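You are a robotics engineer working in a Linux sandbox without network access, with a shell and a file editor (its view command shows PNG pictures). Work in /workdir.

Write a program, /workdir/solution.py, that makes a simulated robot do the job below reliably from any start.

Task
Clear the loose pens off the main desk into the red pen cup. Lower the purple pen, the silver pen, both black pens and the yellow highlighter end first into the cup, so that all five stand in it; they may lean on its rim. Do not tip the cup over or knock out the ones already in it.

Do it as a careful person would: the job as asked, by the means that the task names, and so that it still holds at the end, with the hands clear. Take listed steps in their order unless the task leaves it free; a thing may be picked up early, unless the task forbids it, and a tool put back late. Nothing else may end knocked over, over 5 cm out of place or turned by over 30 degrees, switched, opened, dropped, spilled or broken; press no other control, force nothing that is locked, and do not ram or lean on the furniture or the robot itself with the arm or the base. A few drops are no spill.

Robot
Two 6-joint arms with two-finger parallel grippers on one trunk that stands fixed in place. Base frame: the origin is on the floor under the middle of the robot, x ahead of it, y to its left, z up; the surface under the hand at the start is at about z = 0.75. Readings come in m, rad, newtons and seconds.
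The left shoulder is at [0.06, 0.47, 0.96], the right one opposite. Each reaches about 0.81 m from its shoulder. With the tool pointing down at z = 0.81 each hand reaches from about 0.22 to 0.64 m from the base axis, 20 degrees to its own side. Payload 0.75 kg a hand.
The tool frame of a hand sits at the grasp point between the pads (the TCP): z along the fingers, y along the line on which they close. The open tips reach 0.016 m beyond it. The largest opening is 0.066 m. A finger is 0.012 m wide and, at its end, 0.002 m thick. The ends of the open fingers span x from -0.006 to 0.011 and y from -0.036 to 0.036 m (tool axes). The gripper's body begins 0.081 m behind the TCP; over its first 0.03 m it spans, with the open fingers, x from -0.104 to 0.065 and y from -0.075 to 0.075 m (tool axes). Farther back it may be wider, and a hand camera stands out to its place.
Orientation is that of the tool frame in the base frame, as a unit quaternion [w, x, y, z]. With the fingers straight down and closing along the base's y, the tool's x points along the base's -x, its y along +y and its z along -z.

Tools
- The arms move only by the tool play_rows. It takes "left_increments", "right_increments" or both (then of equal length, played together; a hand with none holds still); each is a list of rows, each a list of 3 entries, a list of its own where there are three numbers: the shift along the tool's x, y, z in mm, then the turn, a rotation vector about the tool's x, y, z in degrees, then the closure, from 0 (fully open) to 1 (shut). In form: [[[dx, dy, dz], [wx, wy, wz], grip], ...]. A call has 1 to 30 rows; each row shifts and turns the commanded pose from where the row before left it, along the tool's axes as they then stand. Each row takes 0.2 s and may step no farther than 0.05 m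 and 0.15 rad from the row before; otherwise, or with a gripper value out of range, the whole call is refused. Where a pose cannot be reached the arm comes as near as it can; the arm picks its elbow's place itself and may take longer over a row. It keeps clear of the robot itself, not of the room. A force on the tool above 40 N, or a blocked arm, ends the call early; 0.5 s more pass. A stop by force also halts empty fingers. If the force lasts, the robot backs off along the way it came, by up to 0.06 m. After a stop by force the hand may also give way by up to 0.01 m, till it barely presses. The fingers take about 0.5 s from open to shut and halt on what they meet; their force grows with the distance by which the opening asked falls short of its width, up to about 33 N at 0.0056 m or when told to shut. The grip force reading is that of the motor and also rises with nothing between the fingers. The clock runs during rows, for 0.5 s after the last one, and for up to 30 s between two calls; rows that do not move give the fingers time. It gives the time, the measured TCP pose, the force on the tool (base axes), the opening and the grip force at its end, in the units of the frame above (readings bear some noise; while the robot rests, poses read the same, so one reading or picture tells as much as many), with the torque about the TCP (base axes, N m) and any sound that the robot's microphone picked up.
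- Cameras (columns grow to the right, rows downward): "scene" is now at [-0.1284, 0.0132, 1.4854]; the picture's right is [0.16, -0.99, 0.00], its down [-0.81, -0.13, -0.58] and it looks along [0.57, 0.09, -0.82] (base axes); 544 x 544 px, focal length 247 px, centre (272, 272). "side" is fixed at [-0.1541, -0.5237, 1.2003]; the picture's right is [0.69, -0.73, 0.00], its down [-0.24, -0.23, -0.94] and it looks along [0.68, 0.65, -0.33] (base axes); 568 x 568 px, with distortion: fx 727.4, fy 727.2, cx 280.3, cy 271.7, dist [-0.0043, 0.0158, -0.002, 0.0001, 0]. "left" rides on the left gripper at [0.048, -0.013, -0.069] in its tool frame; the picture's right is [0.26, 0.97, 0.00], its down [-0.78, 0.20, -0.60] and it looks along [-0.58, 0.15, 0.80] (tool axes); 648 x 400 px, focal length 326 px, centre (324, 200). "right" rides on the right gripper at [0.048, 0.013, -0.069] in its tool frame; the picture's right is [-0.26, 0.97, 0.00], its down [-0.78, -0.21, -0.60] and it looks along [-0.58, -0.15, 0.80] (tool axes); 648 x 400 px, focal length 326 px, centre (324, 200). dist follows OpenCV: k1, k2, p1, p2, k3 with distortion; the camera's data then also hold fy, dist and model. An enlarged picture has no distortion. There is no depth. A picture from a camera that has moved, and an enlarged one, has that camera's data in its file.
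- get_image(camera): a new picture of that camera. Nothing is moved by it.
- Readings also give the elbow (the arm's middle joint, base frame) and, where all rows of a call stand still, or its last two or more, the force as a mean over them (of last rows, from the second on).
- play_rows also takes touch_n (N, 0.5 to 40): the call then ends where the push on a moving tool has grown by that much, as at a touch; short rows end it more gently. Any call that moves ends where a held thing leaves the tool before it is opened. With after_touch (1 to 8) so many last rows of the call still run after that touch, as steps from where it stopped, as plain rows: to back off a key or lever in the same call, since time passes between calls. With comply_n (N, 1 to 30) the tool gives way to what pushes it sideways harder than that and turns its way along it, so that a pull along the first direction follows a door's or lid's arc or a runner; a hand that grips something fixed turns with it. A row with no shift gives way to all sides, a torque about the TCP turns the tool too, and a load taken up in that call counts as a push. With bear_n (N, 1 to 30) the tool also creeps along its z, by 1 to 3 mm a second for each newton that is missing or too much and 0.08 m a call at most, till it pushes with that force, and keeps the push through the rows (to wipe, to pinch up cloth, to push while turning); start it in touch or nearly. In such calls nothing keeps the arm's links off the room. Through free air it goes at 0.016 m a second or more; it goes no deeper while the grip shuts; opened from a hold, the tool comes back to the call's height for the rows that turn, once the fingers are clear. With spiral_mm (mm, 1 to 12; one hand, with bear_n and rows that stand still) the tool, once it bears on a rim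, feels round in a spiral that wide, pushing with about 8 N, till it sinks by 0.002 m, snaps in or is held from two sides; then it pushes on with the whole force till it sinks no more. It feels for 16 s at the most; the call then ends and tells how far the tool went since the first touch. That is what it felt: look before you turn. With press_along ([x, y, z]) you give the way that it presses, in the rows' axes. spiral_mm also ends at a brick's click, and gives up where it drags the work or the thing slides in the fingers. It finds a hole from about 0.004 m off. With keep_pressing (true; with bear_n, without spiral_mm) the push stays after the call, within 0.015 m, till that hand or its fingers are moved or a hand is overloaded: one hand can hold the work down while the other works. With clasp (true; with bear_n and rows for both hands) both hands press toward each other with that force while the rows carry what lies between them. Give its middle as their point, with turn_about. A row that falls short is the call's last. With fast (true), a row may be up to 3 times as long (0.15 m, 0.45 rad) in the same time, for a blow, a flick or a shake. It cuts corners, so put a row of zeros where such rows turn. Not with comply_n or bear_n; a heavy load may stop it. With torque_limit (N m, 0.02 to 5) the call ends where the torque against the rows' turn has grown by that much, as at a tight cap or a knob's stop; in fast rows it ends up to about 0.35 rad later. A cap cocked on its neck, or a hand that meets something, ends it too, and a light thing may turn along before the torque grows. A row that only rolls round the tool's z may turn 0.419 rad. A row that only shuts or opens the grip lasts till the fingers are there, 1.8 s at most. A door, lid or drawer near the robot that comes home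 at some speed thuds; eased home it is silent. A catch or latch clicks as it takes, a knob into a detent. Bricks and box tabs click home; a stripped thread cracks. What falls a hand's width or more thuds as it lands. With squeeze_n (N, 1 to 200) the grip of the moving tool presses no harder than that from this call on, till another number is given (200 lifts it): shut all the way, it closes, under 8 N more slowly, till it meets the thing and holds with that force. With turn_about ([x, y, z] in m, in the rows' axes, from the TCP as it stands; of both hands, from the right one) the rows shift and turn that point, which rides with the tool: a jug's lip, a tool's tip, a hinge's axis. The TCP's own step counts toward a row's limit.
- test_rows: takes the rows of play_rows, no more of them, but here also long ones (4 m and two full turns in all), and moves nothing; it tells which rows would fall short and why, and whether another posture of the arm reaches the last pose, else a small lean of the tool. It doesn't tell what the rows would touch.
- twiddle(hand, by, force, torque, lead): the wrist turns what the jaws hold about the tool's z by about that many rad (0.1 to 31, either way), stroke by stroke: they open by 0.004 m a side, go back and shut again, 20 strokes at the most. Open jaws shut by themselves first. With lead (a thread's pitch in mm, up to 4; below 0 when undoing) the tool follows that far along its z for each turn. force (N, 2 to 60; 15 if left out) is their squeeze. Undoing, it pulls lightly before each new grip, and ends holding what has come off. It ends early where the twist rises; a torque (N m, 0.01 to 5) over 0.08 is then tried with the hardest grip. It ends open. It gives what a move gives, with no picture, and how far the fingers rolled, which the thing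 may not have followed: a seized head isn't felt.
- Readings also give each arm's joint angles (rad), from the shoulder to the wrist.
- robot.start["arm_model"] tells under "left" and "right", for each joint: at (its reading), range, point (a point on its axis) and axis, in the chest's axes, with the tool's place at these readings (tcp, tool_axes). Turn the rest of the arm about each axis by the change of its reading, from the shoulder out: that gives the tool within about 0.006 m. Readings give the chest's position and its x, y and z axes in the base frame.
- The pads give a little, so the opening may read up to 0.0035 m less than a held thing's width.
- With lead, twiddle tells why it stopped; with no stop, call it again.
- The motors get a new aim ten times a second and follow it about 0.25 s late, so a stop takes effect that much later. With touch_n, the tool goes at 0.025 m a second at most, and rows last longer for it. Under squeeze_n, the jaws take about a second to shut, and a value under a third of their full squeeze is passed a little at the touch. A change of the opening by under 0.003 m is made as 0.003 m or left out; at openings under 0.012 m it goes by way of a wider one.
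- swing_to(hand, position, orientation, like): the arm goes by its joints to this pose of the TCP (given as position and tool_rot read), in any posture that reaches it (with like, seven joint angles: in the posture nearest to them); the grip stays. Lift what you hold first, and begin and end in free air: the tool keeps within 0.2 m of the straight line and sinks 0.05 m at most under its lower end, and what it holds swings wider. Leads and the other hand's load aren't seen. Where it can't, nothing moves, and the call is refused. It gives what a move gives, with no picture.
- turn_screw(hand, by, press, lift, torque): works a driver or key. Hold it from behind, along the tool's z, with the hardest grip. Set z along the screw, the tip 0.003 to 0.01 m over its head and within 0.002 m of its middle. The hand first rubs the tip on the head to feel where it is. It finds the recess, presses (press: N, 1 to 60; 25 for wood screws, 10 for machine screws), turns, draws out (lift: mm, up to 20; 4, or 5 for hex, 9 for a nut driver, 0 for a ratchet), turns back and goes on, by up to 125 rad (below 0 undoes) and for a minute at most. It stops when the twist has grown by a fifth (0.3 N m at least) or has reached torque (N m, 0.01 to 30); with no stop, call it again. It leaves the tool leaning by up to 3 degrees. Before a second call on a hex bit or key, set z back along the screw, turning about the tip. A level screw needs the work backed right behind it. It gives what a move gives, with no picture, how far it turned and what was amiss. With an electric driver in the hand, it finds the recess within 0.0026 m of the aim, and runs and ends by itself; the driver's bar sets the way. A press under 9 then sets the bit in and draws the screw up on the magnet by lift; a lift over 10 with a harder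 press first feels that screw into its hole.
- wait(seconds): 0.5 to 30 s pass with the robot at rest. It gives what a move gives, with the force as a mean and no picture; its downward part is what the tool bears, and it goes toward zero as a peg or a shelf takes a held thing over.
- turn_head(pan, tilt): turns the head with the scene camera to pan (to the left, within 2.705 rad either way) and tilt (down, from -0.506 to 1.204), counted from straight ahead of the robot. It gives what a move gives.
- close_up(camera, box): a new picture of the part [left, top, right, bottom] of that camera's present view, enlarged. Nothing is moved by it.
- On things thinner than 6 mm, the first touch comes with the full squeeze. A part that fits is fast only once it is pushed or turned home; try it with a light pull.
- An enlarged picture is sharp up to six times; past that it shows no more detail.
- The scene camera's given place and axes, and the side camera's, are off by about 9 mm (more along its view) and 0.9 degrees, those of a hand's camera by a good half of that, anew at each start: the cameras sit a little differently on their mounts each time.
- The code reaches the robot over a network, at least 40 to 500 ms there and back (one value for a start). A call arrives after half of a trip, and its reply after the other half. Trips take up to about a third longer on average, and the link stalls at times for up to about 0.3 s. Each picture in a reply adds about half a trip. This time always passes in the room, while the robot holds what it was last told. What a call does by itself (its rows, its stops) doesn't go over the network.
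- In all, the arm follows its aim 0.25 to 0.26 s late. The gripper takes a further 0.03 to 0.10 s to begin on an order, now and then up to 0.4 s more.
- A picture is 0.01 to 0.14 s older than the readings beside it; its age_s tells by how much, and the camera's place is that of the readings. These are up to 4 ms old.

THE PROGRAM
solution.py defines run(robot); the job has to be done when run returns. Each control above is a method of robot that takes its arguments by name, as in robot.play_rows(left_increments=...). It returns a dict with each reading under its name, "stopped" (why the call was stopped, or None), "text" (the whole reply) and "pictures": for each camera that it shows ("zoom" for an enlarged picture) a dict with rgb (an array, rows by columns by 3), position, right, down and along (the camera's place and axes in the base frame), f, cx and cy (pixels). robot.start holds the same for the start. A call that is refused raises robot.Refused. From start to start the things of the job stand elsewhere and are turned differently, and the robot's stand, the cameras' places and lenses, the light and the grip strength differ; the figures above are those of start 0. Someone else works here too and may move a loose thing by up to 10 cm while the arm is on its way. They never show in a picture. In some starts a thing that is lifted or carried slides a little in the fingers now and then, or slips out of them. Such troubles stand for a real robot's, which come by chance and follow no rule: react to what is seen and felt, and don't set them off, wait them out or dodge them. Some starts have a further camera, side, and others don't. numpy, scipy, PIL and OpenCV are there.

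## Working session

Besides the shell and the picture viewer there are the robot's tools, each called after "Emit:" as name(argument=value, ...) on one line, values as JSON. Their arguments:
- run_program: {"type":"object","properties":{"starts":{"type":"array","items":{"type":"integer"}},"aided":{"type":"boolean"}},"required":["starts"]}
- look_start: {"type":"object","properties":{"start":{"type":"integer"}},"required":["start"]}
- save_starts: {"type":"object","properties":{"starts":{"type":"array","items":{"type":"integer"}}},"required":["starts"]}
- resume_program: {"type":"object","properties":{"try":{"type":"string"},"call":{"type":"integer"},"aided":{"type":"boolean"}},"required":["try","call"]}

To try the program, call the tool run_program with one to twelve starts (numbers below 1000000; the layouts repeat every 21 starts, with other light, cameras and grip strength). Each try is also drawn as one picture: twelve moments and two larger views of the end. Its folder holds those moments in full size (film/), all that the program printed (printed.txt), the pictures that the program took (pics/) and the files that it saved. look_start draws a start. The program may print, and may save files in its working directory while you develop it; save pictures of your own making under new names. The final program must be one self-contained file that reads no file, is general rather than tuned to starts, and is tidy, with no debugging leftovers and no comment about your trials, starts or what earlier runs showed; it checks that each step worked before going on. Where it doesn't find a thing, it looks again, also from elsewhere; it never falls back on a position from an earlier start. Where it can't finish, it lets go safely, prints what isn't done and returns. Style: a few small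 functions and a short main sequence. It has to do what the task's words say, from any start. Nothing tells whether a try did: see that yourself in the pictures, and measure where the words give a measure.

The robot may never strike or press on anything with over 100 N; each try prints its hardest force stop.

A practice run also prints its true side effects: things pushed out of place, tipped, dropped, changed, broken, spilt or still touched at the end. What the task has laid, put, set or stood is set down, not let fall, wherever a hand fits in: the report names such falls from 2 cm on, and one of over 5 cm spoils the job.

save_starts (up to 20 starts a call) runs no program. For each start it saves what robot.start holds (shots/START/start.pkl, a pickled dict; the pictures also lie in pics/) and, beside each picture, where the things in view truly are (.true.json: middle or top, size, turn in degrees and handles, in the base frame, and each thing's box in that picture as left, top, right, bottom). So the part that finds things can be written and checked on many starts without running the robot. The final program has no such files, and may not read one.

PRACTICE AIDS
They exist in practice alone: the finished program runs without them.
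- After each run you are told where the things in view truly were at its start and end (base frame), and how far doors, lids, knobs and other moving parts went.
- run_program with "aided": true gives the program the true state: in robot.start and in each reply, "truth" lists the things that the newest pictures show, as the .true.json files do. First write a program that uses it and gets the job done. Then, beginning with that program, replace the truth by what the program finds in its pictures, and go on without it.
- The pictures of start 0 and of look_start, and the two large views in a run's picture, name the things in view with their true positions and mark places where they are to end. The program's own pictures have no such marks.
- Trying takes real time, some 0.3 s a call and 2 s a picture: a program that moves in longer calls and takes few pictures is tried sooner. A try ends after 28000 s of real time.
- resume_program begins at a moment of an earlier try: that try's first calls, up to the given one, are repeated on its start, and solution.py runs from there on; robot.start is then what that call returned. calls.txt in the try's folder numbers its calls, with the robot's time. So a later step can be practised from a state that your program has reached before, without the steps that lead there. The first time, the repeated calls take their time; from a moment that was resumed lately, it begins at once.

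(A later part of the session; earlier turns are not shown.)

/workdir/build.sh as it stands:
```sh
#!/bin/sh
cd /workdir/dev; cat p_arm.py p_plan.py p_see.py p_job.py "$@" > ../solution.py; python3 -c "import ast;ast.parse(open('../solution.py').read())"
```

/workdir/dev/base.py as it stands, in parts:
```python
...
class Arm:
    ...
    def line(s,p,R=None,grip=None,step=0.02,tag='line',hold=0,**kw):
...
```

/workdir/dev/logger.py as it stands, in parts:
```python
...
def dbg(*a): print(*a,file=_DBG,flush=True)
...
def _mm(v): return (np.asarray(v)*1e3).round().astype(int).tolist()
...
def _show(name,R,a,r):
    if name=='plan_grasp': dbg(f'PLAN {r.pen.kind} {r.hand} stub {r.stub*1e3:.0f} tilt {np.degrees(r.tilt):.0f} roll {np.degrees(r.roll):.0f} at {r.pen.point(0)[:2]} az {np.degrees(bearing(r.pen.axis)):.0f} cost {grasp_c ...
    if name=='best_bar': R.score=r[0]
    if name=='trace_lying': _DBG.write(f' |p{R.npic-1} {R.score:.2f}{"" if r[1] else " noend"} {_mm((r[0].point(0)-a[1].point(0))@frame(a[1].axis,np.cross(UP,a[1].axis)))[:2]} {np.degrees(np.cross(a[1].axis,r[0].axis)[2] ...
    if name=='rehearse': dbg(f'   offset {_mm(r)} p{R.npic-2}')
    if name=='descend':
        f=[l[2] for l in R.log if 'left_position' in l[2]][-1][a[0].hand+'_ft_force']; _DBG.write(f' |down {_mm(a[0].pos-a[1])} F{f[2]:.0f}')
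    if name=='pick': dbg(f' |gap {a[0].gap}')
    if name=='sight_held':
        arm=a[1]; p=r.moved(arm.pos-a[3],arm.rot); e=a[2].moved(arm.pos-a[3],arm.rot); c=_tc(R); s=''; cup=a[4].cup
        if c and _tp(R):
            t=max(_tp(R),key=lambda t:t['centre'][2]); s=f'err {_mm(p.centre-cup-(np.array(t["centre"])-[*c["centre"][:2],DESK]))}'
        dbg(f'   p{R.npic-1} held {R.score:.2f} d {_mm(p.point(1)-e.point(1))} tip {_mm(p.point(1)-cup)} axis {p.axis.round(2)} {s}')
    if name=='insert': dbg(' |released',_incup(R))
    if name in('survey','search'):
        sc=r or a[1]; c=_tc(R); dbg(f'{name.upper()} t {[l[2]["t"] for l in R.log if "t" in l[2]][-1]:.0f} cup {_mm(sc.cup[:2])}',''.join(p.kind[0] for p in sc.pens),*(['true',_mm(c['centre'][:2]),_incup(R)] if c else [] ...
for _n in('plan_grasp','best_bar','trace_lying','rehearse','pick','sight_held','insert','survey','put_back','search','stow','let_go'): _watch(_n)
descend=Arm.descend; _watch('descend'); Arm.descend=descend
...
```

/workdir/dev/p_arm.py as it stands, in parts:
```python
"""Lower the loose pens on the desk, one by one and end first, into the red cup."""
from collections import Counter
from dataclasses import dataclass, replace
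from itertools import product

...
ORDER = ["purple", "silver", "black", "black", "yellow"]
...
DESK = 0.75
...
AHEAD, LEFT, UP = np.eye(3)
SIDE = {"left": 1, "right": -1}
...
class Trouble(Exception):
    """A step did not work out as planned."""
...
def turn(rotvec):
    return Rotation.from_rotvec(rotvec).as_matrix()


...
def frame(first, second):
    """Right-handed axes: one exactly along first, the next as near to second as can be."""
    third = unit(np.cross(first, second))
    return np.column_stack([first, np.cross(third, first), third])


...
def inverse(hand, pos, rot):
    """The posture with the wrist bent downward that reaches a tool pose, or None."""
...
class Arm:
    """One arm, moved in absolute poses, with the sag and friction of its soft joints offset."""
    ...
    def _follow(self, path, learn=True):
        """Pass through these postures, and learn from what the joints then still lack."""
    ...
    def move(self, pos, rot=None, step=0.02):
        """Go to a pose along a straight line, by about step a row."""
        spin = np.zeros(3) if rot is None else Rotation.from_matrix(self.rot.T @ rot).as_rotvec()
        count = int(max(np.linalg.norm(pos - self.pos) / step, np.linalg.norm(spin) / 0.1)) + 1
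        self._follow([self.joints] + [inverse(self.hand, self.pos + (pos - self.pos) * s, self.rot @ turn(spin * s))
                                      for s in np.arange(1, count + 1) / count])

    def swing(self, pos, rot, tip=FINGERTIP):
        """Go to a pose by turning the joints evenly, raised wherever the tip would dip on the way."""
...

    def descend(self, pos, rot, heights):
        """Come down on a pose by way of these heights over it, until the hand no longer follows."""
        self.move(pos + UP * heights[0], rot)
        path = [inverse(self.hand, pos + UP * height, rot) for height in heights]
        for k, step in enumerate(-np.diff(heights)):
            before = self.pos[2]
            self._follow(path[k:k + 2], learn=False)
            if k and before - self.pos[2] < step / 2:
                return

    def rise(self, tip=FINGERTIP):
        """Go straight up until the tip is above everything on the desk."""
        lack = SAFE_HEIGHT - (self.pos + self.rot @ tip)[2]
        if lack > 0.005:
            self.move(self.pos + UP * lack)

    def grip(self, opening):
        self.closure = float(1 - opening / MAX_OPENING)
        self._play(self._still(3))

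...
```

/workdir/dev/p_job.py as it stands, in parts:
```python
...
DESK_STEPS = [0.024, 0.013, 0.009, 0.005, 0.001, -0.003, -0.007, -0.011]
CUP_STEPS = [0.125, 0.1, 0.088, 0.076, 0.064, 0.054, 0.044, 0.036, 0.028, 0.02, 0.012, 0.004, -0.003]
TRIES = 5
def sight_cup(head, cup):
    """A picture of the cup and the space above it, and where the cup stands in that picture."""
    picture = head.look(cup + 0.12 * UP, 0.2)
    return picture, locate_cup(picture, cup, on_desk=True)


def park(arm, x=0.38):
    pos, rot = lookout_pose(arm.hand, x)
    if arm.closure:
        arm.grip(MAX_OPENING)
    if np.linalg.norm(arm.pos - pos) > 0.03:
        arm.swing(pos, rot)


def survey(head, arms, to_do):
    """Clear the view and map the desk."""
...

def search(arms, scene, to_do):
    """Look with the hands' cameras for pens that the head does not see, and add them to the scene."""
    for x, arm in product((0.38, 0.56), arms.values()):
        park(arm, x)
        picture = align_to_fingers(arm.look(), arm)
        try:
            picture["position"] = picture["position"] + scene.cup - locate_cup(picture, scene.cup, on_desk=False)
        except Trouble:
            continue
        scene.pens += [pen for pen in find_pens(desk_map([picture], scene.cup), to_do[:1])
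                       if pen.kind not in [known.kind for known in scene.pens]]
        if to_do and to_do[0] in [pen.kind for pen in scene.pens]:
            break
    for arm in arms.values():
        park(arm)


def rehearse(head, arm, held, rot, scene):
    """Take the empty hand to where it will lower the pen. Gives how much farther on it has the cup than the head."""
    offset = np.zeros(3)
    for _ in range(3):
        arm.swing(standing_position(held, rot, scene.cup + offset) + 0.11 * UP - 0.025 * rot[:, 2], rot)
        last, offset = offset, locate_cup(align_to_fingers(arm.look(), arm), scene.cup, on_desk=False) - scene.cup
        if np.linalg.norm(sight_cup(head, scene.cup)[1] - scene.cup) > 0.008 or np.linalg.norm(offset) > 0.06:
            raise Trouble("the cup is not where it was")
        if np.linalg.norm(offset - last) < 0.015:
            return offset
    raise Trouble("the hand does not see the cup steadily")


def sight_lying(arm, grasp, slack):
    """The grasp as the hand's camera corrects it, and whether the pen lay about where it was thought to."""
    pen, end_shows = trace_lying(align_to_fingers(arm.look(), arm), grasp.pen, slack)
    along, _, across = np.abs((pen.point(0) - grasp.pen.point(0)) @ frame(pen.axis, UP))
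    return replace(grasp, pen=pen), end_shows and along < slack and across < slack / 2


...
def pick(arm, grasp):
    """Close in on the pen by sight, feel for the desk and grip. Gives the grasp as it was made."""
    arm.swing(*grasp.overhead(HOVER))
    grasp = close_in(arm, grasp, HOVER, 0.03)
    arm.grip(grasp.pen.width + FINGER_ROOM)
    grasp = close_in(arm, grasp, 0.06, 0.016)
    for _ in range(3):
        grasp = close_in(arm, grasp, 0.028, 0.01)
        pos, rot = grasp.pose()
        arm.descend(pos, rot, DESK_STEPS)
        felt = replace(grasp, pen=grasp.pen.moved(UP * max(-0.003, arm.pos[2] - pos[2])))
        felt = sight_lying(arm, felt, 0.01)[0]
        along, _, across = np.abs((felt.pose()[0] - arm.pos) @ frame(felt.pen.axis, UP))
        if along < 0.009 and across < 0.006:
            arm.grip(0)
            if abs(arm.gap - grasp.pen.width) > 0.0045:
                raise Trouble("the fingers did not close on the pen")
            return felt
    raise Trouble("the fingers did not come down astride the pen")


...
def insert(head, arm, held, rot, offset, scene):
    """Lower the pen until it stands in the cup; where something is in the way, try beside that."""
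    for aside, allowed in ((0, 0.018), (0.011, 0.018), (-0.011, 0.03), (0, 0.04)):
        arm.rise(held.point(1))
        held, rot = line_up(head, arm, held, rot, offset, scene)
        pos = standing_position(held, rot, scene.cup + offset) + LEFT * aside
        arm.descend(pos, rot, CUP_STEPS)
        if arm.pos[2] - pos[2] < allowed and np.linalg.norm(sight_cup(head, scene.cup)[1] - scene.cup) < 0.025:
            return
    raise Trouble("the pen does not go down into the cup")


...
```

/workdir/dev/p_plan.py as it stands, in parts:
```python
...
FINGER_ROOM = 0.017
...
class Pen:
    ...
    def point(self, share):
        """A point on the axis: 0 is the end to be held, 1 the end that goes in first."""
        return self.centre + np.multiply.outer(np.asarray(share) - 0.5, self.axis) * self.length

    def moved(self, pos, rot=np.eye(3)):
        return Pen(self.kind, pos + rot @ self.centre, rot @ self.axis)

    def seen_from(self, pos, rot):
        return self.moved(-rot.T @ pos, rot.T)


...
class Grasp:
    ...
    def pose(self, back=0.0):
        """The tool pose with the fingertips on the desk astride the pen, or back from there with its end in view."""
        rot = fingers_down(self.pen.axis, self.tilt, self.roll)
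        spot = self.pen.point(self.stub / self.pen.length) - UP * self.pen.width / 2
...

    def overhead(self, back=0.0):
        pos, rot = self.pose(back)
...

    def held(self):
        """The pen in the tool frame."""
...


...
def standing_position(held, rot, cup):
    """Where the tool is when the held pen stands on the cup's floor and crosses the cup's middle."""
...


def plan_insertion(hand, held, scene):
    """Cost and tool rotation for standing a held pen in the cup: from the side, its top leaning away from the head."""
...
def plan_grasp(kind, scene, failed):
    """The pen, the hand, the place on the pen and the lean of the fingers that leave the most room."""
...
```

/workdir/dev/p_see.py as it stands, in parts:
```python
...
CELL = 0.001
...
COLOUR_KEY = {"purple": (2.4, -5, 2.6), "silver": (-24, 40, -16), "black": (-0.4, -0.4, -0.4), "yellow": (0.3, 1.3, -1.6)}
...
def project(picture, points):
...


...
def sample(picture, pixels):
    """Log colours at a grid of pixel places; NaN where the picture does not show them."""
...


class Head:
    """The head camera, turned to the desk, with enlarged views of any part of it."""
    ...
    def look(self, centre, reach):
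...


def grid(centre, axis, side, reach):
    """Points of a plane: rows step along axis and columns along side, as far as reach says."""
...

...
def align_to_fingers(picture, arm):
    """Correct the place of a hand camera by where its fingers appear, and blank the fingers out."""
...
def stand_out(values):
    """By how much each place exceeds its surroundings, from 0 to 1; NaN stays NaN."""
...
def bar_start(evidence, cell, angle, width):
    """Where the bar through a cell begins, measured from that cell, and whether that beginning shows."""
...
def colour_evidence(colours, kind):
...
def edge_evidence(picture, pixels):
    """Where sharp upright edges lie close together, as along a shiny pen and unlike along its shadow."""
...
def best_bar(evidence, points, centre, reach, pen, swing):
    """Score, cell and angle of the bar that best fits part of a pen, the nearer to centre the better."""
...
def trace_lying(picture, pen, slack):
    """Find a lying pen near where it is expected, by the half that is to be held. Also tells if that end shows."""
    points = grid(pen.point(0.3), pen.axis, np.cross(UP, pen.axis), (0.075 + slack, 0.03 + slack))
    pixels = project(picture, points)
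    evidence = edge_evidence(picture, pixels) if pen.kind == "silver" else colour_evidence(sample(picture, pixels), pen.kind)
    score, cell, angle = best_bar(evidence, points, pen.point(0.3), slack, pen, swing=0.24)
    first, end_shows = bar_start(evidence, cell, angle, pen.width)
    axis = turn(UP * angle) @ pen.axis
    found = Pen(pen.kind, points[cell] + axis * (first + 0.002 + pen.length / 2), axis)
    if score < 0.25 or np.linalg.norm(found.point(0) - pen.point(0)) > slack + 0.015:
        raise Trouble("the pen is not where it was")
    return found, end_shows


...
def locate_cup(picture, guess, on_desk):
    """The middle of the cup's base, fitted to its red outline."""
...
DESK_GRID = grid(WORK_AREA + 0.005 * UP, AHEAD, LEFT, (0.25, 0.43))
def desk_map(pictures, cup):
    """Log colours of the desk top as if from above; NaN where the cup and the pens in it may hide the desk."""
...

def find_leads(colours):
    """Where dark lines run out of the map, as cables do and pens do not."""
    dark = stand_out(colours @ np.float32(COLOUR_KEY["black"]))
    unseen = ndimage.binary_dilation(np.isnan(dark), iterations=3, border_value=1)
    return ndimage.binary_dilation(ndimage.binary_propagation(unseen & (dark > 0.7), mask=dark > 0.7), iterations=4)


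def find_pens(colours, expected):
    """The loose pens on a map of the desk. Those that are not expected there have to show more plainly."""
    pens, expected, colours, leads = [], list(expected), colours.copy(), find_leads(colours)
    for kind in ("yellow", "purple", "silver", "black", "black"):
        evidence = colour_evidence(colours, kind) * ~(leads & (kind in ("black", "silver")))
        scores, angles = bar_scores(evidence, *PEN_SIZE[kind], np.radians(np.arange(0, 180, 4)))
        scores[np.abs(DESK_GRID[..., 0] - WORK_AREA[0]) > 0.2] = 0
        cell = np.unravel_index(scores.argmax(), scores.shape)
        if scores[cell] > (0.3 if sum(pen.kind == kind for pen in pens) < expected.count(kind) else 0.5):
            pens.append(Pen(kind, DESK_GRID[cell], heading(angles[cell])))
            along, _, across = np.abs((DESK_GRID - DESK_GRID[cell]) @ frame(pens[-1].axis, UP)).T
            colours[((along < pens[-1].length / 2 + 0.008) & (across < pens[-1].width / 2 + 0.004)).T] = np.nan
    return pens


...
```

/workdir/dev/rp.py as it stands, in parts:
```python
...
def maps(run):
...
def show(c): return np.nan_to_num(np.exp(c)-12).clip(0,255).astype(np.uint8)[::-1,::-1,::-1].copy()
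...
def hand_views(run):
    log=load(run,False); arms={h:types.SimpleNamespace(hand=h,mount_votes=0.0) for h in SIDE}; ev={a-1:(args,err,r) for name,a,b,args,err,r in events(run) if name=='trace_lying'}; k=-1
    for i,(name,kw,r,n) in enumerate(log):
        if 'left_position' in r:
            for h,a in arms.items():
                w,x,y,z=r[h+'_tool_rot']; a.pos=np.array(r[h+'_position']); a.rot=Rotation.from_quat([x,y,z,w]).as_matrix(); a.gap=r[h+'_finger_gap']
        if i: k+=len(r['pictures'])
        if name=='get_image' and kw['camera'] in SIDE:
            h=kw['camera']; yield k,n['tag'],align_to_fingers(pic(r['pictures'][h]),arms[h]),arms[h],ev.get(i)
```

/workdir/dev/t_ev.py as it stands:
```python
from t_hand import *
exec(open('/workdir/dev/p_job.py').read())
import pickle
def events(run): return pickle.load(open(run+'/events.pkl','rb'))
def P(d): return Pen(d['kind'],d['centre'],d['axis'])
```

View /workdir/v/a.png

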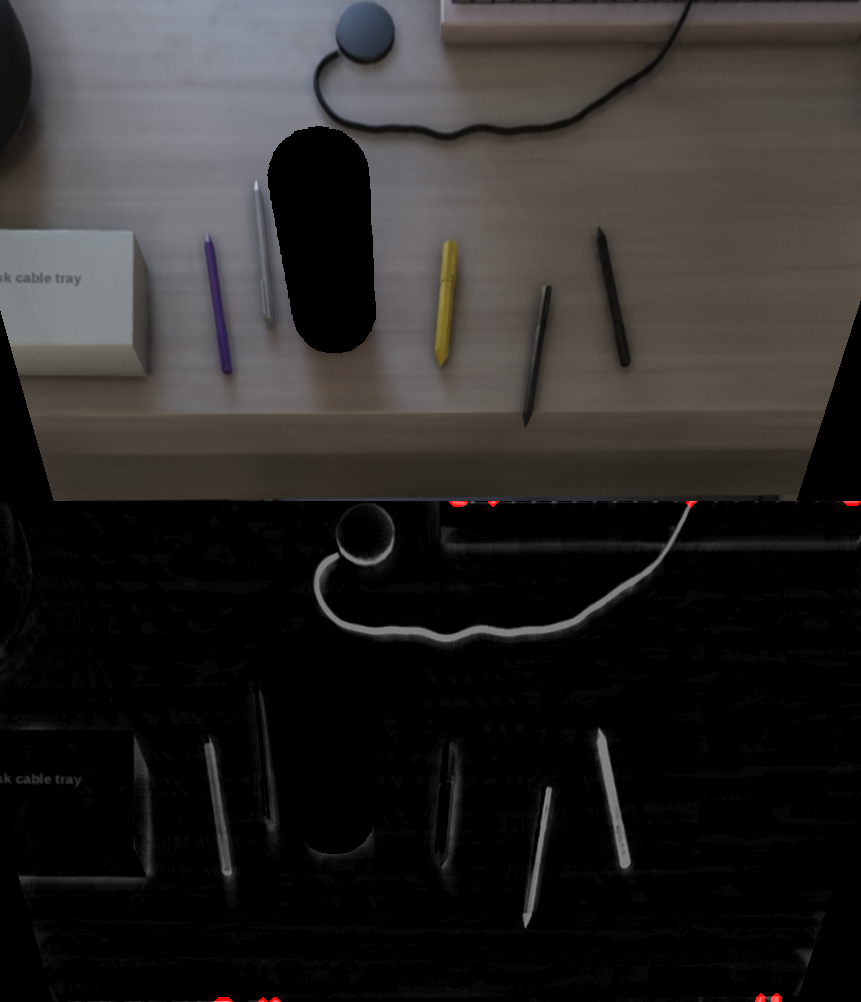

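```bash
cd /workdir/dev; python3 - <<'E'
s=open('p_see.py').read()
a=s.index('def find_leads'); b=s.index('def find_pens')
s=s[:a]+'''def find_leads(colours):
    """Where dark lines run out of sight or on for longer than a pen, as cables do."""
    dark = stand_out(colours @ np.float32(COLOUR_KEY["black"]))
    lines = ndimage.label(dark > 0.7)[0]
    spans = [np.hypot(rows.stop - rows.start, columns.stop - columns.start) for rows, columns in ndimage.find_objects(lines)]
    seeds = (np.array([0, *spans])[lines] * CELL > 0.19) | ndimage.binary_dilation(np.isnan(dark), iterations=3, border_value=1)
    return ndimage.binary_dilation(np.isin(lines, lines[seeds & (lines > 0)]), iterations=4)


'''+s[b:]
open('p_see.py','w').write(s)
E
cat > t_m2.py <<'E'
from rp import *
ims=[]
for run in sys.argv[1:]:
    for b,r,c,T in maps(run): print(''.join(p.kind[0] for p in find_pens(c,[])),end=' '); cup=r['cup']
    print(); seen=[]
    for k,tag,p,arm,ev in hand_views(run):
        if tag=='search' and not any(np.linalg.norm(arm.pos-s)<0.03 for s in seen):
            seen.append(arm.pos)
            try: p['position']=p['position']+cup-locate_cup(p,cup,False)
            except Trouble as e: print(k,e); continue
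            c=desk_map([p],cup); pens=find_pens(c,[]); im=show(c)
            for q in pens:
                e=[(int(860-(v[1]-DESK_GRID[0,0,1])*1e3),int(500-(v[0]-DESK_GRID[0,0,0])*1e3)) for v in q.point([0,1])]; cv2.line(im,*e,(0,255,0),1); cv2.putText(im,q.kind,e[0],0,0.8,(0,255,0))
            ims.append(cv2.resize(im,None,fx=.5,fy=.5))
while len(ims)%3: ims.append(0*ims[0])
cv2.imwrite('/workdir/v/a.png',np.vstack([np.hstack(ims[i:i+3]) for i in range(0,len(ims),3)]))
E
python3 t_m2.py ../runs/013_start121 ../runs/013_start114  ../runs/013_start118
```

```text
ypbb ybb ybb yb b       
ypbb ybb ybb ybb yb yb yb yb y   
ypsbb ypsbb ysbb ybb yb yb yb y  
```

View /workdir/v/a.png

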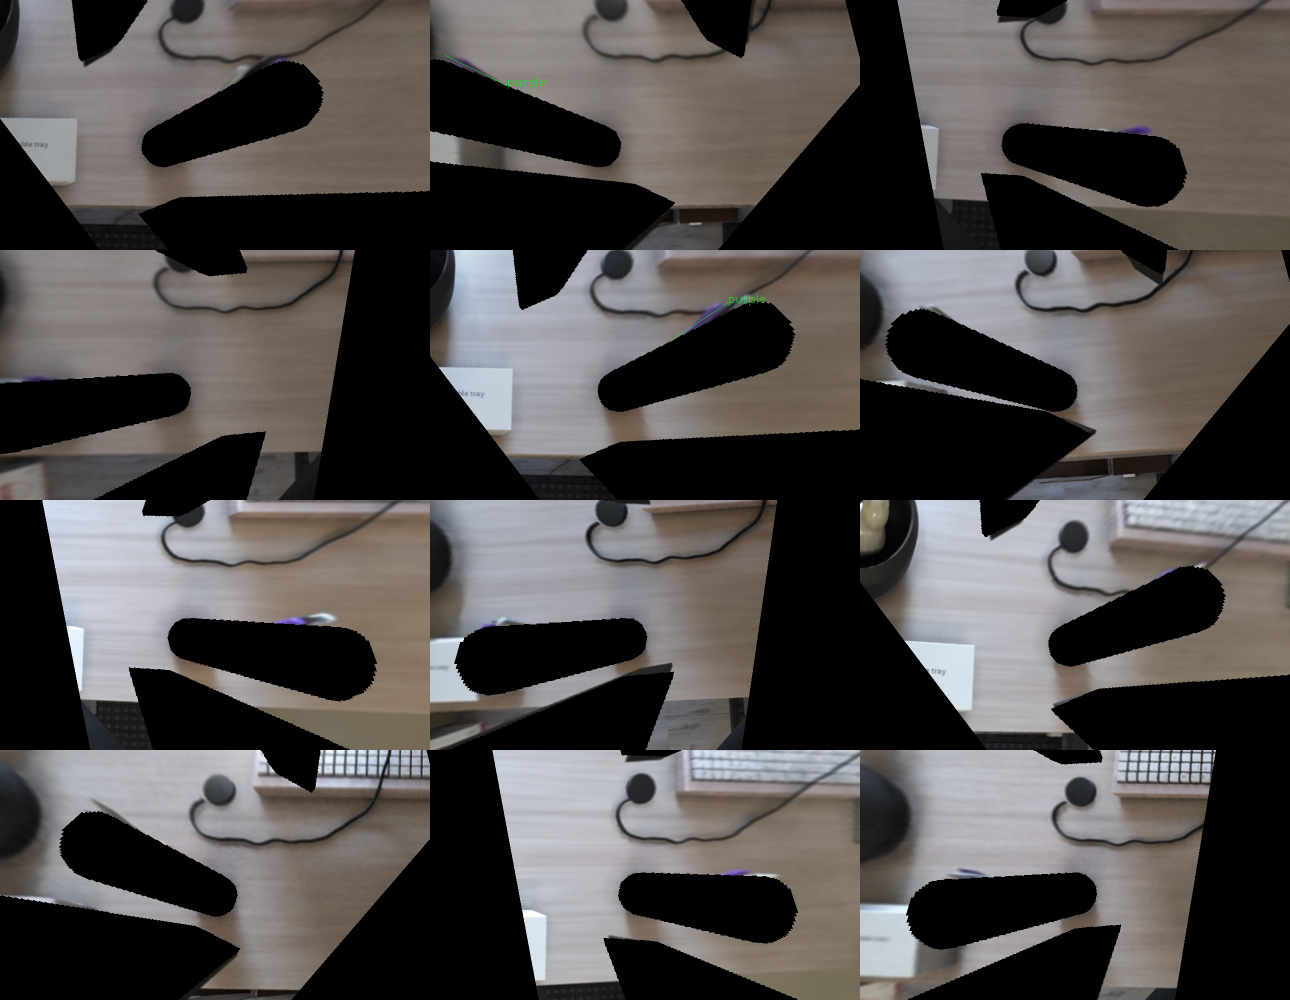

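```bash
cd /workdir/dev; cat > t_b.py <<'E'
from rp import *
def tl(picture,pen,slack,mode):
    points = grid(pen.point(0.3), pen.axis, np.cross(UP, pen.axis), (0.075 + slack, 0.03 + slack))
    pixels = project(picture, points)
    c=colour_evidence(sample(picture,pixels),pen.kind); e=edge_evidence(picture,pixels)
    evidence={'c':c,'e':e,'max':np.maximum(c,e),'mix':np.maximum(c,0.7*e),'cl':ndimage.grey_closing(np.nan_to_num(c),(1,9))+0*c}[mode]
    score, cell, angle = best_bar(evidence, points, pen.point(0.3), slack, pen, swing=0.24)
    first, end_shows = bar_start(evidence, cell, angle, pen.width)
    axis = turn(UP * angle) @ pen.axis
    found = Pen(pen.kind, points[cell] + axis * (first + 0.002 + pen.length / 2), axis)
    return score,((found.point(0)-pen.point(0))@frame(pen.axis,np.cross(UP,pen.axis)))[:2]*1e3,np.degrees(angle)
R={}
for run in sys.argv[1:]:
    for k,tag,p,arm,ev in hand_views(run):
        if ev and ev[0][1]['kind'] in('black','yellow'):
            pen=P(ev[0][1]); r={m:tl(p,pen,ev[0][2],m) for m in('c','e','max','mix')}
            if ev[1]: print('lost',k,{m:round(float(v[0]),2) for m,v in r.items()}); continue
            for m,v in r.items(): R.setdefault((pen.kind,m),[]).append([v[0],*(v[1]-r['c'][1]),v[2]-r['c'][2]])
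for k,v in R.items():
    v=np.array(v); print(k,len(v),'score',np.percentile(v[:,0],[0,10,50]).round(2),'d along',np.percentile(v[:,1],[0,10,50,90,100]).round(0),'across',np.percentile(v[:,2],[0,10,50,90,100]).round(1),'ang',np.abs(v[:,3]).max().round(1))
E
python3 t_b.py ../runs/013_start*
```

```text
lost 51 {'c': 0.01, 'e': 0.01, 'max': 0.01, 'mix': 0.0}
('black', 'c') 52 score [0.3  0.39 0.51] d along [0. 0. 0. 0. 0.] across [0. 0. 0. 0. 0.] ang 0.0
('black', 'e') 52 score [0.43 0.79 0.93] d along [-5. -3. -1. -0.  0.] across [-2.6 -1.6  0.   1.2  1.9] ang 8.0
('black', 'max') 52 score [0.44 0.79 0.93] d along [-5. -3. -1. -0.  0.] across [-2.6 -1.6  0.   1.2  1.9] ang 8.0
('black', 'mix') 52 score [0.35 0.59 0.76] d along [-5. -3. -1.  0.  0.] across [-2.6 -1.2  0.   1.   1.9] ang 5.7
('yellow', 'c') 49 score [0.42 0.45 0.58] d along [0. 0. 0. 0. 0.] across [0. 0. 0. 0. 0.] ang 0.0
('yellow', 'e') 49 score [0.51 0.61 0.74] d along [-7. -3. -1. 22. 29.] across [-3.  -1.7 -0.2  4.9  5.9] ang 9.2
('yellow', 'max') 49 score [0.66 0.73 0.87] d along [-7. -3. -1.  0.  1.] across [-3.  -1.7 -0.6  1.   1.7] ang 9.2
('yellow', 'mix') 49 score [0.6  0.63 0.75] d along [-6. -3. -1.  0.  1.] across [-2.5 -1.8 -0.7  0.5  1. ] ang 8.0
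```

```bash
cd /workdir/dev; python3 - <<'E'
s=open('p_see.py').read()
s=s.replace('''    evidence = edge_evidence(picture, pixels) if pen.kind == "silver" else colour_evidence(sample(picture, pixels), pen.kind)
''','''    evidence = edge_evidence(picture, pixels)
    if pen.kind != "silver":
        evidence = np.maximum(0.7 * evidence, colour_evidence(sample(picture, pixels), pen.kind))
''')
open('p_see.py','w').write(s)

s=open('p_arm.py').read()
a=s.index('    def descend'); b=s.index('    def rise')
s=s[:a]+'''    def descend(self, pos, rot, heights):
        """Come down on a pose by way of these heights over it, and ease off at a touch. Gives the height reached."""
        self.move(pos + UP * heights[0], rot)
        path = [inverse(self.hand, pos + UP * height, rot) for height in heights]
        for k, step in enumerate(-np.diff(heights)):
            before = self.pos[2]
            self._follow(path[k:k + 2], learn=False)
            height = self.pos[2] - pos[2]
            if k and before - self.pos[2] < step / 2:
                self._follow([self.joints + path[k + 1] - path[k], self.joints], learn=False)
                break
        return height

'''+s[b:]
open('p_arm.py','w').write(s)

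s=open('p_job.py').read()
a=s.index('def search'); b=s.index('def rehearse')
s=s[:a]+'''def search(arms, scene, kind):
    """Look with the hands' cameras for a pen that the head does not see."""
    for x, arm in product((0.38, 0.56), arms.values()):
        park(arm, x)
        picture = align_to_fingers(arm.look(), arm)
        park(arm)
        with suppress(Trouble):
            picture["position"] = picture["position"] + scene.cup - locate_cup(picture, scene.cup, on_desk=False)
        pens = [pen for pen in find_pens(desk_map([picture], scene.cup), [kind]) if pen.kind == kind]
        if pens:
            return pens
    raise Trouble("it is not in sight")


'''+s[b:]
a=s.index('        pos, rot = grasp.pose()\n        arm.descend'); b=s.index('    raise Trouble("the fingers did not come down')
s=s[:a]+'''        height = max(arm.descend(*grasp.pose(), DESK_STEPS), DESK + 0.002 - grasp.pen.centre[2])
        grasp = sight_lying(arm, replace(grasp, pen=grasp.pen.moved(UP * height)), 0.014)[0]
        along, _, across = np.abs((grasp.pose()[0] - arm.pos) @ frame(grasp.pen.axis, UP))
        if along < 0.009 and across < 0.006:
            arm.grip(0)
            if abs(arm.gap - grasp.pen.width) > 0.0045:
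                raise Trouble("the fingers did not close on the pen")
            return grasp
'''+s[b:]
a=s.index('        pos = standing_position(held, rot, scene.cup + offset) + LEFT')
s=s[:a]+'''        height = arm.descend(standing_position(held, rot, scene.cup + offset) + LEFT * aside, rot, CUP_STEPS)
        if height < allowed and np.linalg.norm(sight_cup(head, scene.cup)[1] - scene.cup) < 0.025:
            arm.grip(held.width + 0.01)
            arm.move(arm.pos - 0.05 * arm.rot[:, 2], step=0.01)
            return
    raise Trouble("the pen does not go down into the cup")


def put_back(arm, grasp):
    arm.rise(grasp.held().point(1))
    arm.swing(*grasp.overhead(), grasp.held().point(1))
    arm.descend(*grasp.pose(), [0.05, *DESK_STEPS])


def stow(head, arm, grasp, scene):
    """Take one pen from the desk to the cup. If that fails, the pen goes back and the hand ends clear."""
    rot = plan_insertion(arm.hand, grasp.held(), scene)[1]
    offset = rehearse(head, arm, grasp.held(), rot, scene)
    try:
        grasp = pick(arm, replace(grasp, pen=grasp.pen.moved(offset * [1, 1, 0])))
        try:
            insert(head, arm, grasp.pen.seen_from(arm.pos, arm.rot), rot, offset, scene)
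        except Trouble:
            if arm.closure == 1 and arm.gap > 0.003:
                put_back(arm, grasp)
            raise
    finally:
        if arm.closure == 1:
            arm.grip(grasp.pen.width + FINGER_ROOM)
        arm.rise()


def run(robot):
    head, arms = Head(robot), {hand: Arm(robot, hand) for hand in SIDE}
    to_do, given_up, tried, setbacks = list(ORDER), [], [], 0
    for _ in range(24):
        try:
            scene = survey(head, arms, to_do)
            to_do += (Counter(pen.kind for pen in scene.pens) - Counter(to_do + given_up)).elements()
            if not to_do:
                break
            if to_do[0] not in [pen.kind for pen in scene.pens]:
                scene.pens += search(arms, scene, to_do[0])
            tried.append(plan_grasp(to_do[0], scene, tried))
            stow(head, arms[tried[-1].hand], tried[-1], scene)
            to_do, setbacks = to_do[1:], 0
        except (Trouble, robot.Refused) as trouble:
            print(f"{to_do[0] if to_do else 'last look'}: {trouble}")
            setbacks += 1
            if setbacks == TRIES:
                given_up, to_do, setbacks = given_up + to_do[:1], to_do[1:], 0
    print("Not in the cup: " + ", ".join(given_up + to_do) if given_up + to_do else "All five pens stand in the cup.")
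'''
open('p_job.py','w').write(s)
s=open('p_arm.py').read()
s=s.replace("from collections import Counter\n","from collections import Counter\nfrom contextlib import suppress\n")
open('p_arm.py','w').write(s)
s=open('logger.py').read()
s=s.replace('''_DBG.write(f' |down {_mm(a[0].pos-a[1])} F{f[2]:.0f}')''','''_DBG.write(f' |down {r*1e3:.0f} {_mm(a[0].pos-a[1])} F{f[2]:.0f}')''')
s=s.replace("if name in('survey','search'):\n        sc=r or a[1];","if name=='search': dbg('SEARCH',r)\n    if name=='survey':\n        sc=r;")
open('logger.py','w').write(s)
E
cd ..; ./build.sh logger.py; cat dev/short.sh
```

```text
#!/bin/sh
for r in "$@"; do echo "== $r"; grep -v "^  !\(pick\|insert\)" $r/dbg.txt | sed 's/\[(.purple.*//; s/\[(.silver.*//; s/\[(.black.*//; s/\[(.yellow.*//; s/ end True//; s/  */ /g' | cut -c1-170 | awk '/^ pic .* trace/{printf "%s |", $0; next} {print}'; done
```

Emit:
run_program(starts=[121,114,108,118,119,123], aided=true)

```text
start 121: the program ran to its end; ended at 636 s after 326 calls; force stops 0; side effects: none; picture: runs/014_start121/film.png
truly, at the start (base frame, m): pen middle [0.478, 0.18, 0.755], turned -172.0 degrees; red pen cup top [0.47, 0.064, 0.753], turned -106.0 degrees; pen middle [0.529, 0.134, 0.755], turned -175.0 degrees; pen middle [0.421, -0.137, 0.755], turned -9.0 degrees; pen cup middle [0.47, 0.064, 0.795], turned -106.0 degrees; pen middle [0.482, -0.214, 0.755], turned -169.0 degrees; highlighter middle [0.472, -0.047, 0.757], turned -6.0 degrees; cable tray box middle [0.465, 0.398, 0.771], turned -91.0 degrees
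truly, at the end (base frame, m): pen middle [0.516, 0.059, 0.822], turned 14.0 degrees; red pen cup top [0.492, 0.059, 0.753], turned -103.0 degrees; pen middle [0.503, 0.045, 0.816], turned -3.0 degrees; pen middle [0.507, 0.057, 0.822], turned -176.0 degrees; pen cup middle [0.492, 0.059, 0.795], turned -103.0 degrees; pen middle [0.504, 0.071, 0.816], turned -2.0 degrees; highlighter middle [0.492, 0.058, 0.813], turned 178.0 degrees; cable tray box middle [0.465, 0.398, 0.771], turned -91.0 degrees; monitor arm elbow middle [0.758, -0.485, 1.02], turned to 0.0 degrees (shut -30.0, open 20.0); cat figure middle [0.69, 0.445, 0.797], turned -90.0 degrees; desk bowl middle [0.69, 0.455, 0.785], turned -90.0 degrees
truly, parts that move: monitor arm elbow turns from -30 (shut) to 20 (open) degrees: 0 at the start, 0 to 0 on the way, 0 at the end
silver: stopped in row 7 (left hand): the held thing left the tool; the commanded pose is now the measured one
silver: stopped in row 11 (left hand): the held thing left the tool; the commanded pose is now the measured one
All five pens stand in the cup.

start 114: the program ran to its end; ended at 433 s after 275 calls; force stops 0; side effects: none; picture: runs/014_start114/film.png
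truly, at the start (base frame, m): pen middle [0.551, 0.173, 0.755], turned 165.0 degrees; red pen cup top [0.487, 0.025, 0.753], turned -20.0 degrees; pen middle [0.422, 0.1, 0.755], turned -172.0 degrees; pen middle [0.425, -0.154, 0.755], turned 5.0 degrees; pen cup middle [0.487, 0.025, 0.795], turned -20.0 degrees; pen middle [0.482, -0.212, 0.755], turned -18.0 degrees; highlighter middle [0.472, -0.093, 0.757], turned -152.0 degrees; cable tray box middle [0.465, 0.398, 0.771], turned -91.0 degrees
truly, at the end (base frame, m): pen middle [0.511, 0.01, 0.818], turned 20.0 degrees; red pen cup top [0.493, 0.023, 0.753], turned -21.0 degrees; pen middle [0.505, 0.04, 0.817], turned 3.0 degrees; pen middle [0.493, 0.039, 0.82], turned -157.0 degrees; pen cup middle [0.493, 0.023, 0.795], turned -21.0 degrees; pen middle [0.507, 0.019, 0.816], turned -158.0 degrees; highlighter middle [0.496, 0.028, 0.812], turned 22.0 degrees; cable tray box middle [0.465, 0.398, 0.771], turned -91.0 degrees; monitor arm elbow middle [0.758, -0.485, 1.02], turned to 0.0 degrees (shut -30.0, open 20.0); cat figure middle [0.69, 0.445, 0.797], turned -90.0 degrees; desk bowl middle [0.69, 0.455, 0.785], turned -90.0 degrees
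truly, parts that move: monitor arm elbow turns from -30 (shut) to 20 (open) degrees: 0 at the start, 0 to 0 on the way, 0 at the end
All five pens stand in the cup.

start 108: the program ran to its end; ended at 524 s after 293 calls; force stops 0; side effects: none; picture: runs/014_start108/film.png
truly, at the start (base frame, m): pen middle [0.487, 0.202, 0.755], turned 164.0 degrees; red pen cup top [0.466, 0.036, 0.753], turned -11.0 degrees; pen middle [0.481, 0.112, 0.755], turned -177.0 degrees; pen middle [0.478, -0.147, 0.755], turned 151.0 degrees; pen cup middle [0.466, 0.036, 0.795], turned -11.0 degrees; pen middle [0.475, -0.233, 0.755], turned -175.0 degrees; highlighter middle [0.48, -0.071, 0.757], turned -11.0 degrees; cable tray box middle [0.465, 0.398, 0.771], turned -91.0 degrees
truly, at the end (base frame, m): pen middle [0.488, 0.027, 0.816], turned 8.0 degrees; red pen cup top [0.475, 0.037, 0.753], turned -11.0 degrees; pen middle [0.498, 0.04, 0.822], turned 24.0 degrees; pen middle [0.489, 0.037, 0.822], turned 3.0 degrees; pen cup middle [0.475, 0.037, 0.795], turned -11.0 degrees; pen middle [0.484, 0.053, 0.817], turned 8.0 degrees; highlighter middle [0.473, 0.042, 0.811], turned -164.0 degrees; cable tray box middle [0.465, 0.398, 0.771], turned -91.0 degrees; monitor arm elbow middle [0.758, -0.485, 1.02], turned to 0.0 degrees (shut -30.0, open 20.0); cat figure middle [0.69, 0.445, 0.797], turned -90.0 degrees; desk bowl middle [0.69, 0.455, 0.785], turned -90.0 degrees
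truly, parts that move: monitor arm elbow turns from -30 (shut) to 20 (open) degrees: 0 at the start, 0 to 0 on the way, 0 at the end
black: the fingers did not close on the pen
All five pens stand in the cup.

start 118: the program ran to its end; ended at 485 s after 274 calls; force stops 0; side effects: none; picture: runs/014_start118/film.png
truly, at the start (base frame, m): pen middle [0.456, 0.136, 0.755], turned -11.0 degrees; red pen cup top [0.489, -0.022, 0.753], turned -42.0 degrees; pen middle [0.451, 0.064, 0.755], turned -8.0 degrees; pen middle [0.366, -0.19, 0.755], turned -150.0 degrees; pen cup middle [0.489, -0.022, 0.795], turned -42.0 degrees; pen middle [0.41, -0.27, 0.755], turned 0.0 degrees; highlighter middle [0.462, -0.121, 0.757], turned -1.0 degrees; cable tray box middle [0.415, 0.348, 0.771], turned -91.0 degrees; monitor arm elbow middle [0.708, -0.535, 1.02], turned to 0.0 degrees (shut -30.0, open 20.0); monitor lead middle [0.665, -0.207, 0.782]; desk monitor middle [0.817, -0.369, 1.023], turned to 0.0 degrees (shut -25.0, open 25.0)
truly, at the end (base frame, m): pen middle [0.508, -0.035, 0.818], turned -157.0 degrees; red pen cup top [0.49, -0.022, 0.753], turned -42.0 degrees; pen middle [0.511, -0.02, 0.82], turned -156.0 degrees; pen middle [0.5, -0.03, 0.819], turned 23.0 degrees; pen cup middle [0.49, -0.022, 0.795], turned -42.0 degrees; pen middle [0.498, -0.008, 0.816], turned -169.0 degrees; highlighter middle [0.488, -0.022, 0.814], turned -171.0 degrees; cable tray box middle [0.415, 0.348, 0.771], turned -91.0 degrees; cat figure middle [0.64, 0.395, 0.797], turned -90.0 degrees; monitor arm elbow middle [0.708, -0.535, 1.02], turned to 0.0 degrees (shut -30.0, open 20.0); desk bowl middle [0.64, 0.405, 0.785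], turned -90.0 degrees; monitor lead middle [0.665, -0.207, 0.782]; desk monitor middle [0.817, -0.369, 1.023], turned to 0.0 degrees (shut -25.0, open 25.0)
truly, parts that move: monitor arm elbow turns from -30 (shut) to 20 (open) degrees: 0 at the start, 0 to 0 on the way, 0 at the end; desk monitor turns from -25 (shut) to 25 (open) degrees: 0 at the start, 0 to 0 on the way, 0 at the end
All five pens stand in the cup.

start 119: the program ran to its end; ended at 544 s after 266 calls; force stops 0; side effects: none; picture: runs/014_start119/film.png
truly, at the start (base frame, m): pen middle [0.448, 0.15, 0.755], turned -176.0 degrees; red pen cup top [0.557, 0.042, 0.753], turned 106.0 degrees; pen middle [0.454, 0.117, 0.755], turned -2.0 degrees; pen middle [0.443, -0.172, 0.755], turned -7.0 degrees; pen cup middle [0.557, 0.042, 0.795], turned 106.0 degrees; pen middle [0.423, -0.211, 0.755], turned -175.0 degrees; highlighter middle [0.419, -0.122, 0.757], turned -3.0 degrees; monitor lead middle [0.715, -0.157, 0.782]
truly, at the end (base frame, m): pen middle [0.595, 0.047, 0.818], turned -38.0 degrees; red pen cup top [0.575, 0.04, 0.753], turned 100.0 degrees; pen middle [0.578, 0.023, 0.816], turned 148.0 degrees; pen middle [0.592, 0.022, 0.822], turned -179.0 degrees; pen cup middle [0.575, 0.04, 0.795], turned 100.0 degrees; pen middle [0.592, 0.032, 0.823], turned -4.0 degrees; highlighter middle [0.556, 0.042, 0.813], turned 16.0 degrees; cable tray box middle [0.465, 0.398, 0.771], turned -91.0 degrees; monitor arm elbow middle [0.758, -0.485, 1.02], turned to 0.0 degrees (shut -30.0, open 20.0); cat figure middle [0.69, 0.445, 0.797], turned -90.0 degrees; desk bowl middle [0.69, 0.455, 0.785], turned -90.0 degrees
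truly, parts that move: monitor arm elbow turns from -30 (shut) to 20 (open) degrees: 0 at the start, 0 to 0 on the way, 0 at the end; desk monitor turns from -25 (shut) to 25 (open) degrees: 0 at the start, 0 to 0 on the way, 0 at the end
All five pens stand in the cup.

start 123: the program ran to its end; ended at 527 s after 290 calls; force stops 0; side effects: none; picture: runs/014_start123/film.png
truly, at the start (base frame, m): pen middle [0.535, 0.132, 0.755], turned -45.0 degrees; red pen cup top [0.513, -0.007, 0.753], turned -157.0 degrees; pen middle [0.5, 0.06, 0.755], turned 0.0 degrees; pen middle [0.51, -0.2, 0.755], turned 0.0 degrees; pen cup middle [0.513, -0.007, 0.795], turned -157.0 degrees; pen middle [0.55, -0.242, 0.755], turned -179.0 degrees; highlighter middle [0.487, -0.126, 0.757], turned 120.0 degrees; cable tray box middle [0.515, 0.348, 0.771], turned -91.0 degrees
truly, at the end (base frame, m): pen middle [0.539, -0.023, 0.821], turned 161.0 degrees; red pen cup top [0.52, -0.012, 0.753], turned -157.0 degrees; pen middle [0.541, -0.011, 0.82], turned 155.0 degrees; pen middle [0.531, 0.001, 0.817], turned 179.0 degrees; pen cup middle [0.52, -0.012, 0.795], turned -157.0 degrees; pen middle [0.529, -0.016, 0.818], turned 23.0 degrees; highlighter middle [0.517, -0.008, 0.814], turned -165.0 degrees; cable tray box middle [0.515, 0.348, 0.771], turned -91.0 degrees; cat figure middle [0.74, 0.395, 0.797], turned -90.0 degrees
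truly, parts that move: monitor arm elbow turns from -30 (shut) to 20 (open) degrees: 0 at the start, 0 to 0 on the way, 0 at the end; desk monitor turns from -25 (shut) to 25 (open) degrees: 0 at the start, 0 to 0 on the way, 0 at the end
All five pens stand in the cup.
```

```bash
cd /workdir; grep -v "^SURVEY\|!stow\|offset" runs/014_start121/dbg.txt | cut -c1-250 | sed -n 5,24p;  grep -B3 -A1 "!pick" runs/014_start108/dbg.txt | cut -c1-260; for r in runs/014_*; do grep -o "down [-0-9]* \[[^]]*\] F[-0-9]* |p[^|]*|gap [0-9.]*" $r/dbg.txt | awk '{print $2,$5,$6,$NF}' | tr '\n' ';'; echo; grep SURVEY $r/dbg.txt | sed 's/.*true \(\[[^]]*\]\).*/\1/' | tr '\n' ' '; echo; done
```

```text
PLAN silver left stub 25 tilt 38 roll -13 at [0.447 0.134] az 4 cost 18.2 call 61
 |p23 0.98 [-13, 7] 2d |p24 0.98 [3, 1] -0d |p25 0.93 [2, -1] -0d |down 2 [2, -3, 3] F-7 |p26 0.96 [1, 0] -0d |gap 0.0081
  !insert call 84 pic 26: stopped in row 7 (left hand): the held thing left the tool; the commanded pose is now the measured one
PLAN silver left stub 25 tilt 38 roll -7 at [0.418 0.117] az 4 cost 18.8 call 93
 |p35 0.53 [-15, 6] 2d |p36 0.67 [4, 3] -2d |p37 0.84 [4, 0] -0d |down 0 [0, 0, 0] F-10 |p38 0.94 [0, 0] -0d |gap 0.009
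  !insert call 117 pic 38: stopped in row 11 (left hand): the held thing left the tool; the commanded pose is now the measured one
PLAN silver left stub 25 tilt 30 roll 0 at [0.327 0.116] az -4 cost 4.0 call 125
 |p47 0.71 [17, 5] -0d |p48 0.89 [7, 1] -0d |p49 0.90 [1, 0] -0d |down -1 [1, -1, 0] F-8 |p50 0.86 [7, 0] -0d |gap 0.0094
   p51 held 0.83 d [-9, -9, -51] tip [-19, -9, 109] axis [-0.21 -0.   -0.98] err [-13, 0, -44]
   p52 held 0.93 d [-3, 0, -13] tip [-14, -3, 147] axis [-0.21 -0.02 -0.98] err [-17, -2, -56]
 |down -1 [0, -1, -1] F5 |released [([11, -1], 0), ([14, -1], 56)]
PLAN black right stub 25 tilt 30 roll 0 at [ 0.345 -0.127] az -8 cost 4.0 call 179
 |p60 0.71 [-10, 9] -0d |p61 0.76 [3, 0] -0d |p62 0.80 [0, -2] -0d |down 1 [-1, 0, 1] F-9 |p63 0.81 [0, -1] -0d |gap 0.0092
   p64 held 0.95 d [-2, 1, -9] tip [-10, -1, 149] axis [-0.2  -0.02 -0.98] err [-1, 0, -6]
 |down -4 [-1, 0, -4] F5 |released [([22, -2], 0), ([9, -14], 0), ([3, 0], 2)]
PLAN black right stub 25 tilt 38 roll 0 at [ 0.405 -0.227] az 12 cost 5.4 call 227
 |p72 0.79 [-13, 14] -0d |p73 0.82 [-1, -4] -0d |p74 0.83 [0, -1] -0d |down -1 [-2, 4, -1] F-10 |p75 0.72 [2, 1] -2d |gap 0.0094
   p76 held 0.93 d [0, -6, 4] tip [-15, -7, 159] axis [-0.26 -0.01 -0.97] err [-8, -1, 7]
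 |down 86 [-2, 0, 89] F-5   p77 held 0.93 d [0, 0, 0] tip [-14, -1, 157] axis [-0.26  0.   -0.97] err [-8, -1, 7]
 |down 8 [-3, 2, 9] F-3 |released [([17, -1], 0), ([10, -14], 0), ([6, -3], 0), ([9, 12], 2)]
SURVEY t 193 cup [462, 38] ybb true [466, 36] [([12, -8], 0), ([20, 2], 1)]
PLAN black right stub 25 tilt 30 roll 0 at [ 0.409 -0.113] az -28 cost 4.1 call 107
   offset [-11, 7, -21] p31
 |p33 0.54 [26, 12] -0d |p34 0.75 [-7, -2] -1d |p35 0.80 [-1, -1] -0d |down 4 [2, 4, 9] F-9 |p36 0.82 [-5, 1] -0d  !pick call 129 pic 36: the fingers did not close on the pen
  !stow call 131 pic 36: the fingers did not close on the pen
3 4] F-9 0.009;2 4] F-10 0.009;1 1] F-8 0.0094;5 5] F-7 0.0092;-0 0] F-7 0.0141;
[466, 36] [466, 36] [466, 36] [466, 36] [466, 36] [467, 36] [475, 37] 
-1 0] F-9 0.0092;-1 0] F-10 0.0092;1 4] F-8 0.0088;1 1] F-9 0.0092;1 1] F-10 0.0139;
[487, 25] [487, 25] [487, 25] [487, 25] [488, 24] [493, 23] 
1 1] F-10 0.0091;2 5] F-10 0.009;2 2] F-9 0.0092;-1 -1] F-10 0.0091;3 3] F-7 0.014;
[489, -22] [490, -23] [490, -23] [490, -23] [490, -22] [490, -22] 
-1 0] F-9 0.0092;-0 0] F-9 0.0092;2 2] F-10 0.0092;2 2] F-9 0.009;3 3] F-8 0.0139;
[557, 42] [557, 42] [557, 42] [561, 43] [566, 41] [575, 40] 
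-1 1] F-9 0.0092;2 3] F-7 0.0081;0 0] F-10 0.009;-1 0] F-8 0.0094;1 1] F-9 0.0092;-1 -1] F-10 0.0094;4 4] F-6 0.014;
[470, 64] [470, 64] [470, 64] [474, 62] [478, 60] [478, 60] [482, 59] [492, 59] 
1 3] F-8 0.0092;-1 0] F-7 0.0092;0 2] F-8 0.0092;0 1] F-9 0.0092;4 4] F-7 0.0139;
[513, -7] [518, -12] [518, -12] [519, -12] [519, -12] [520, -12] 
```

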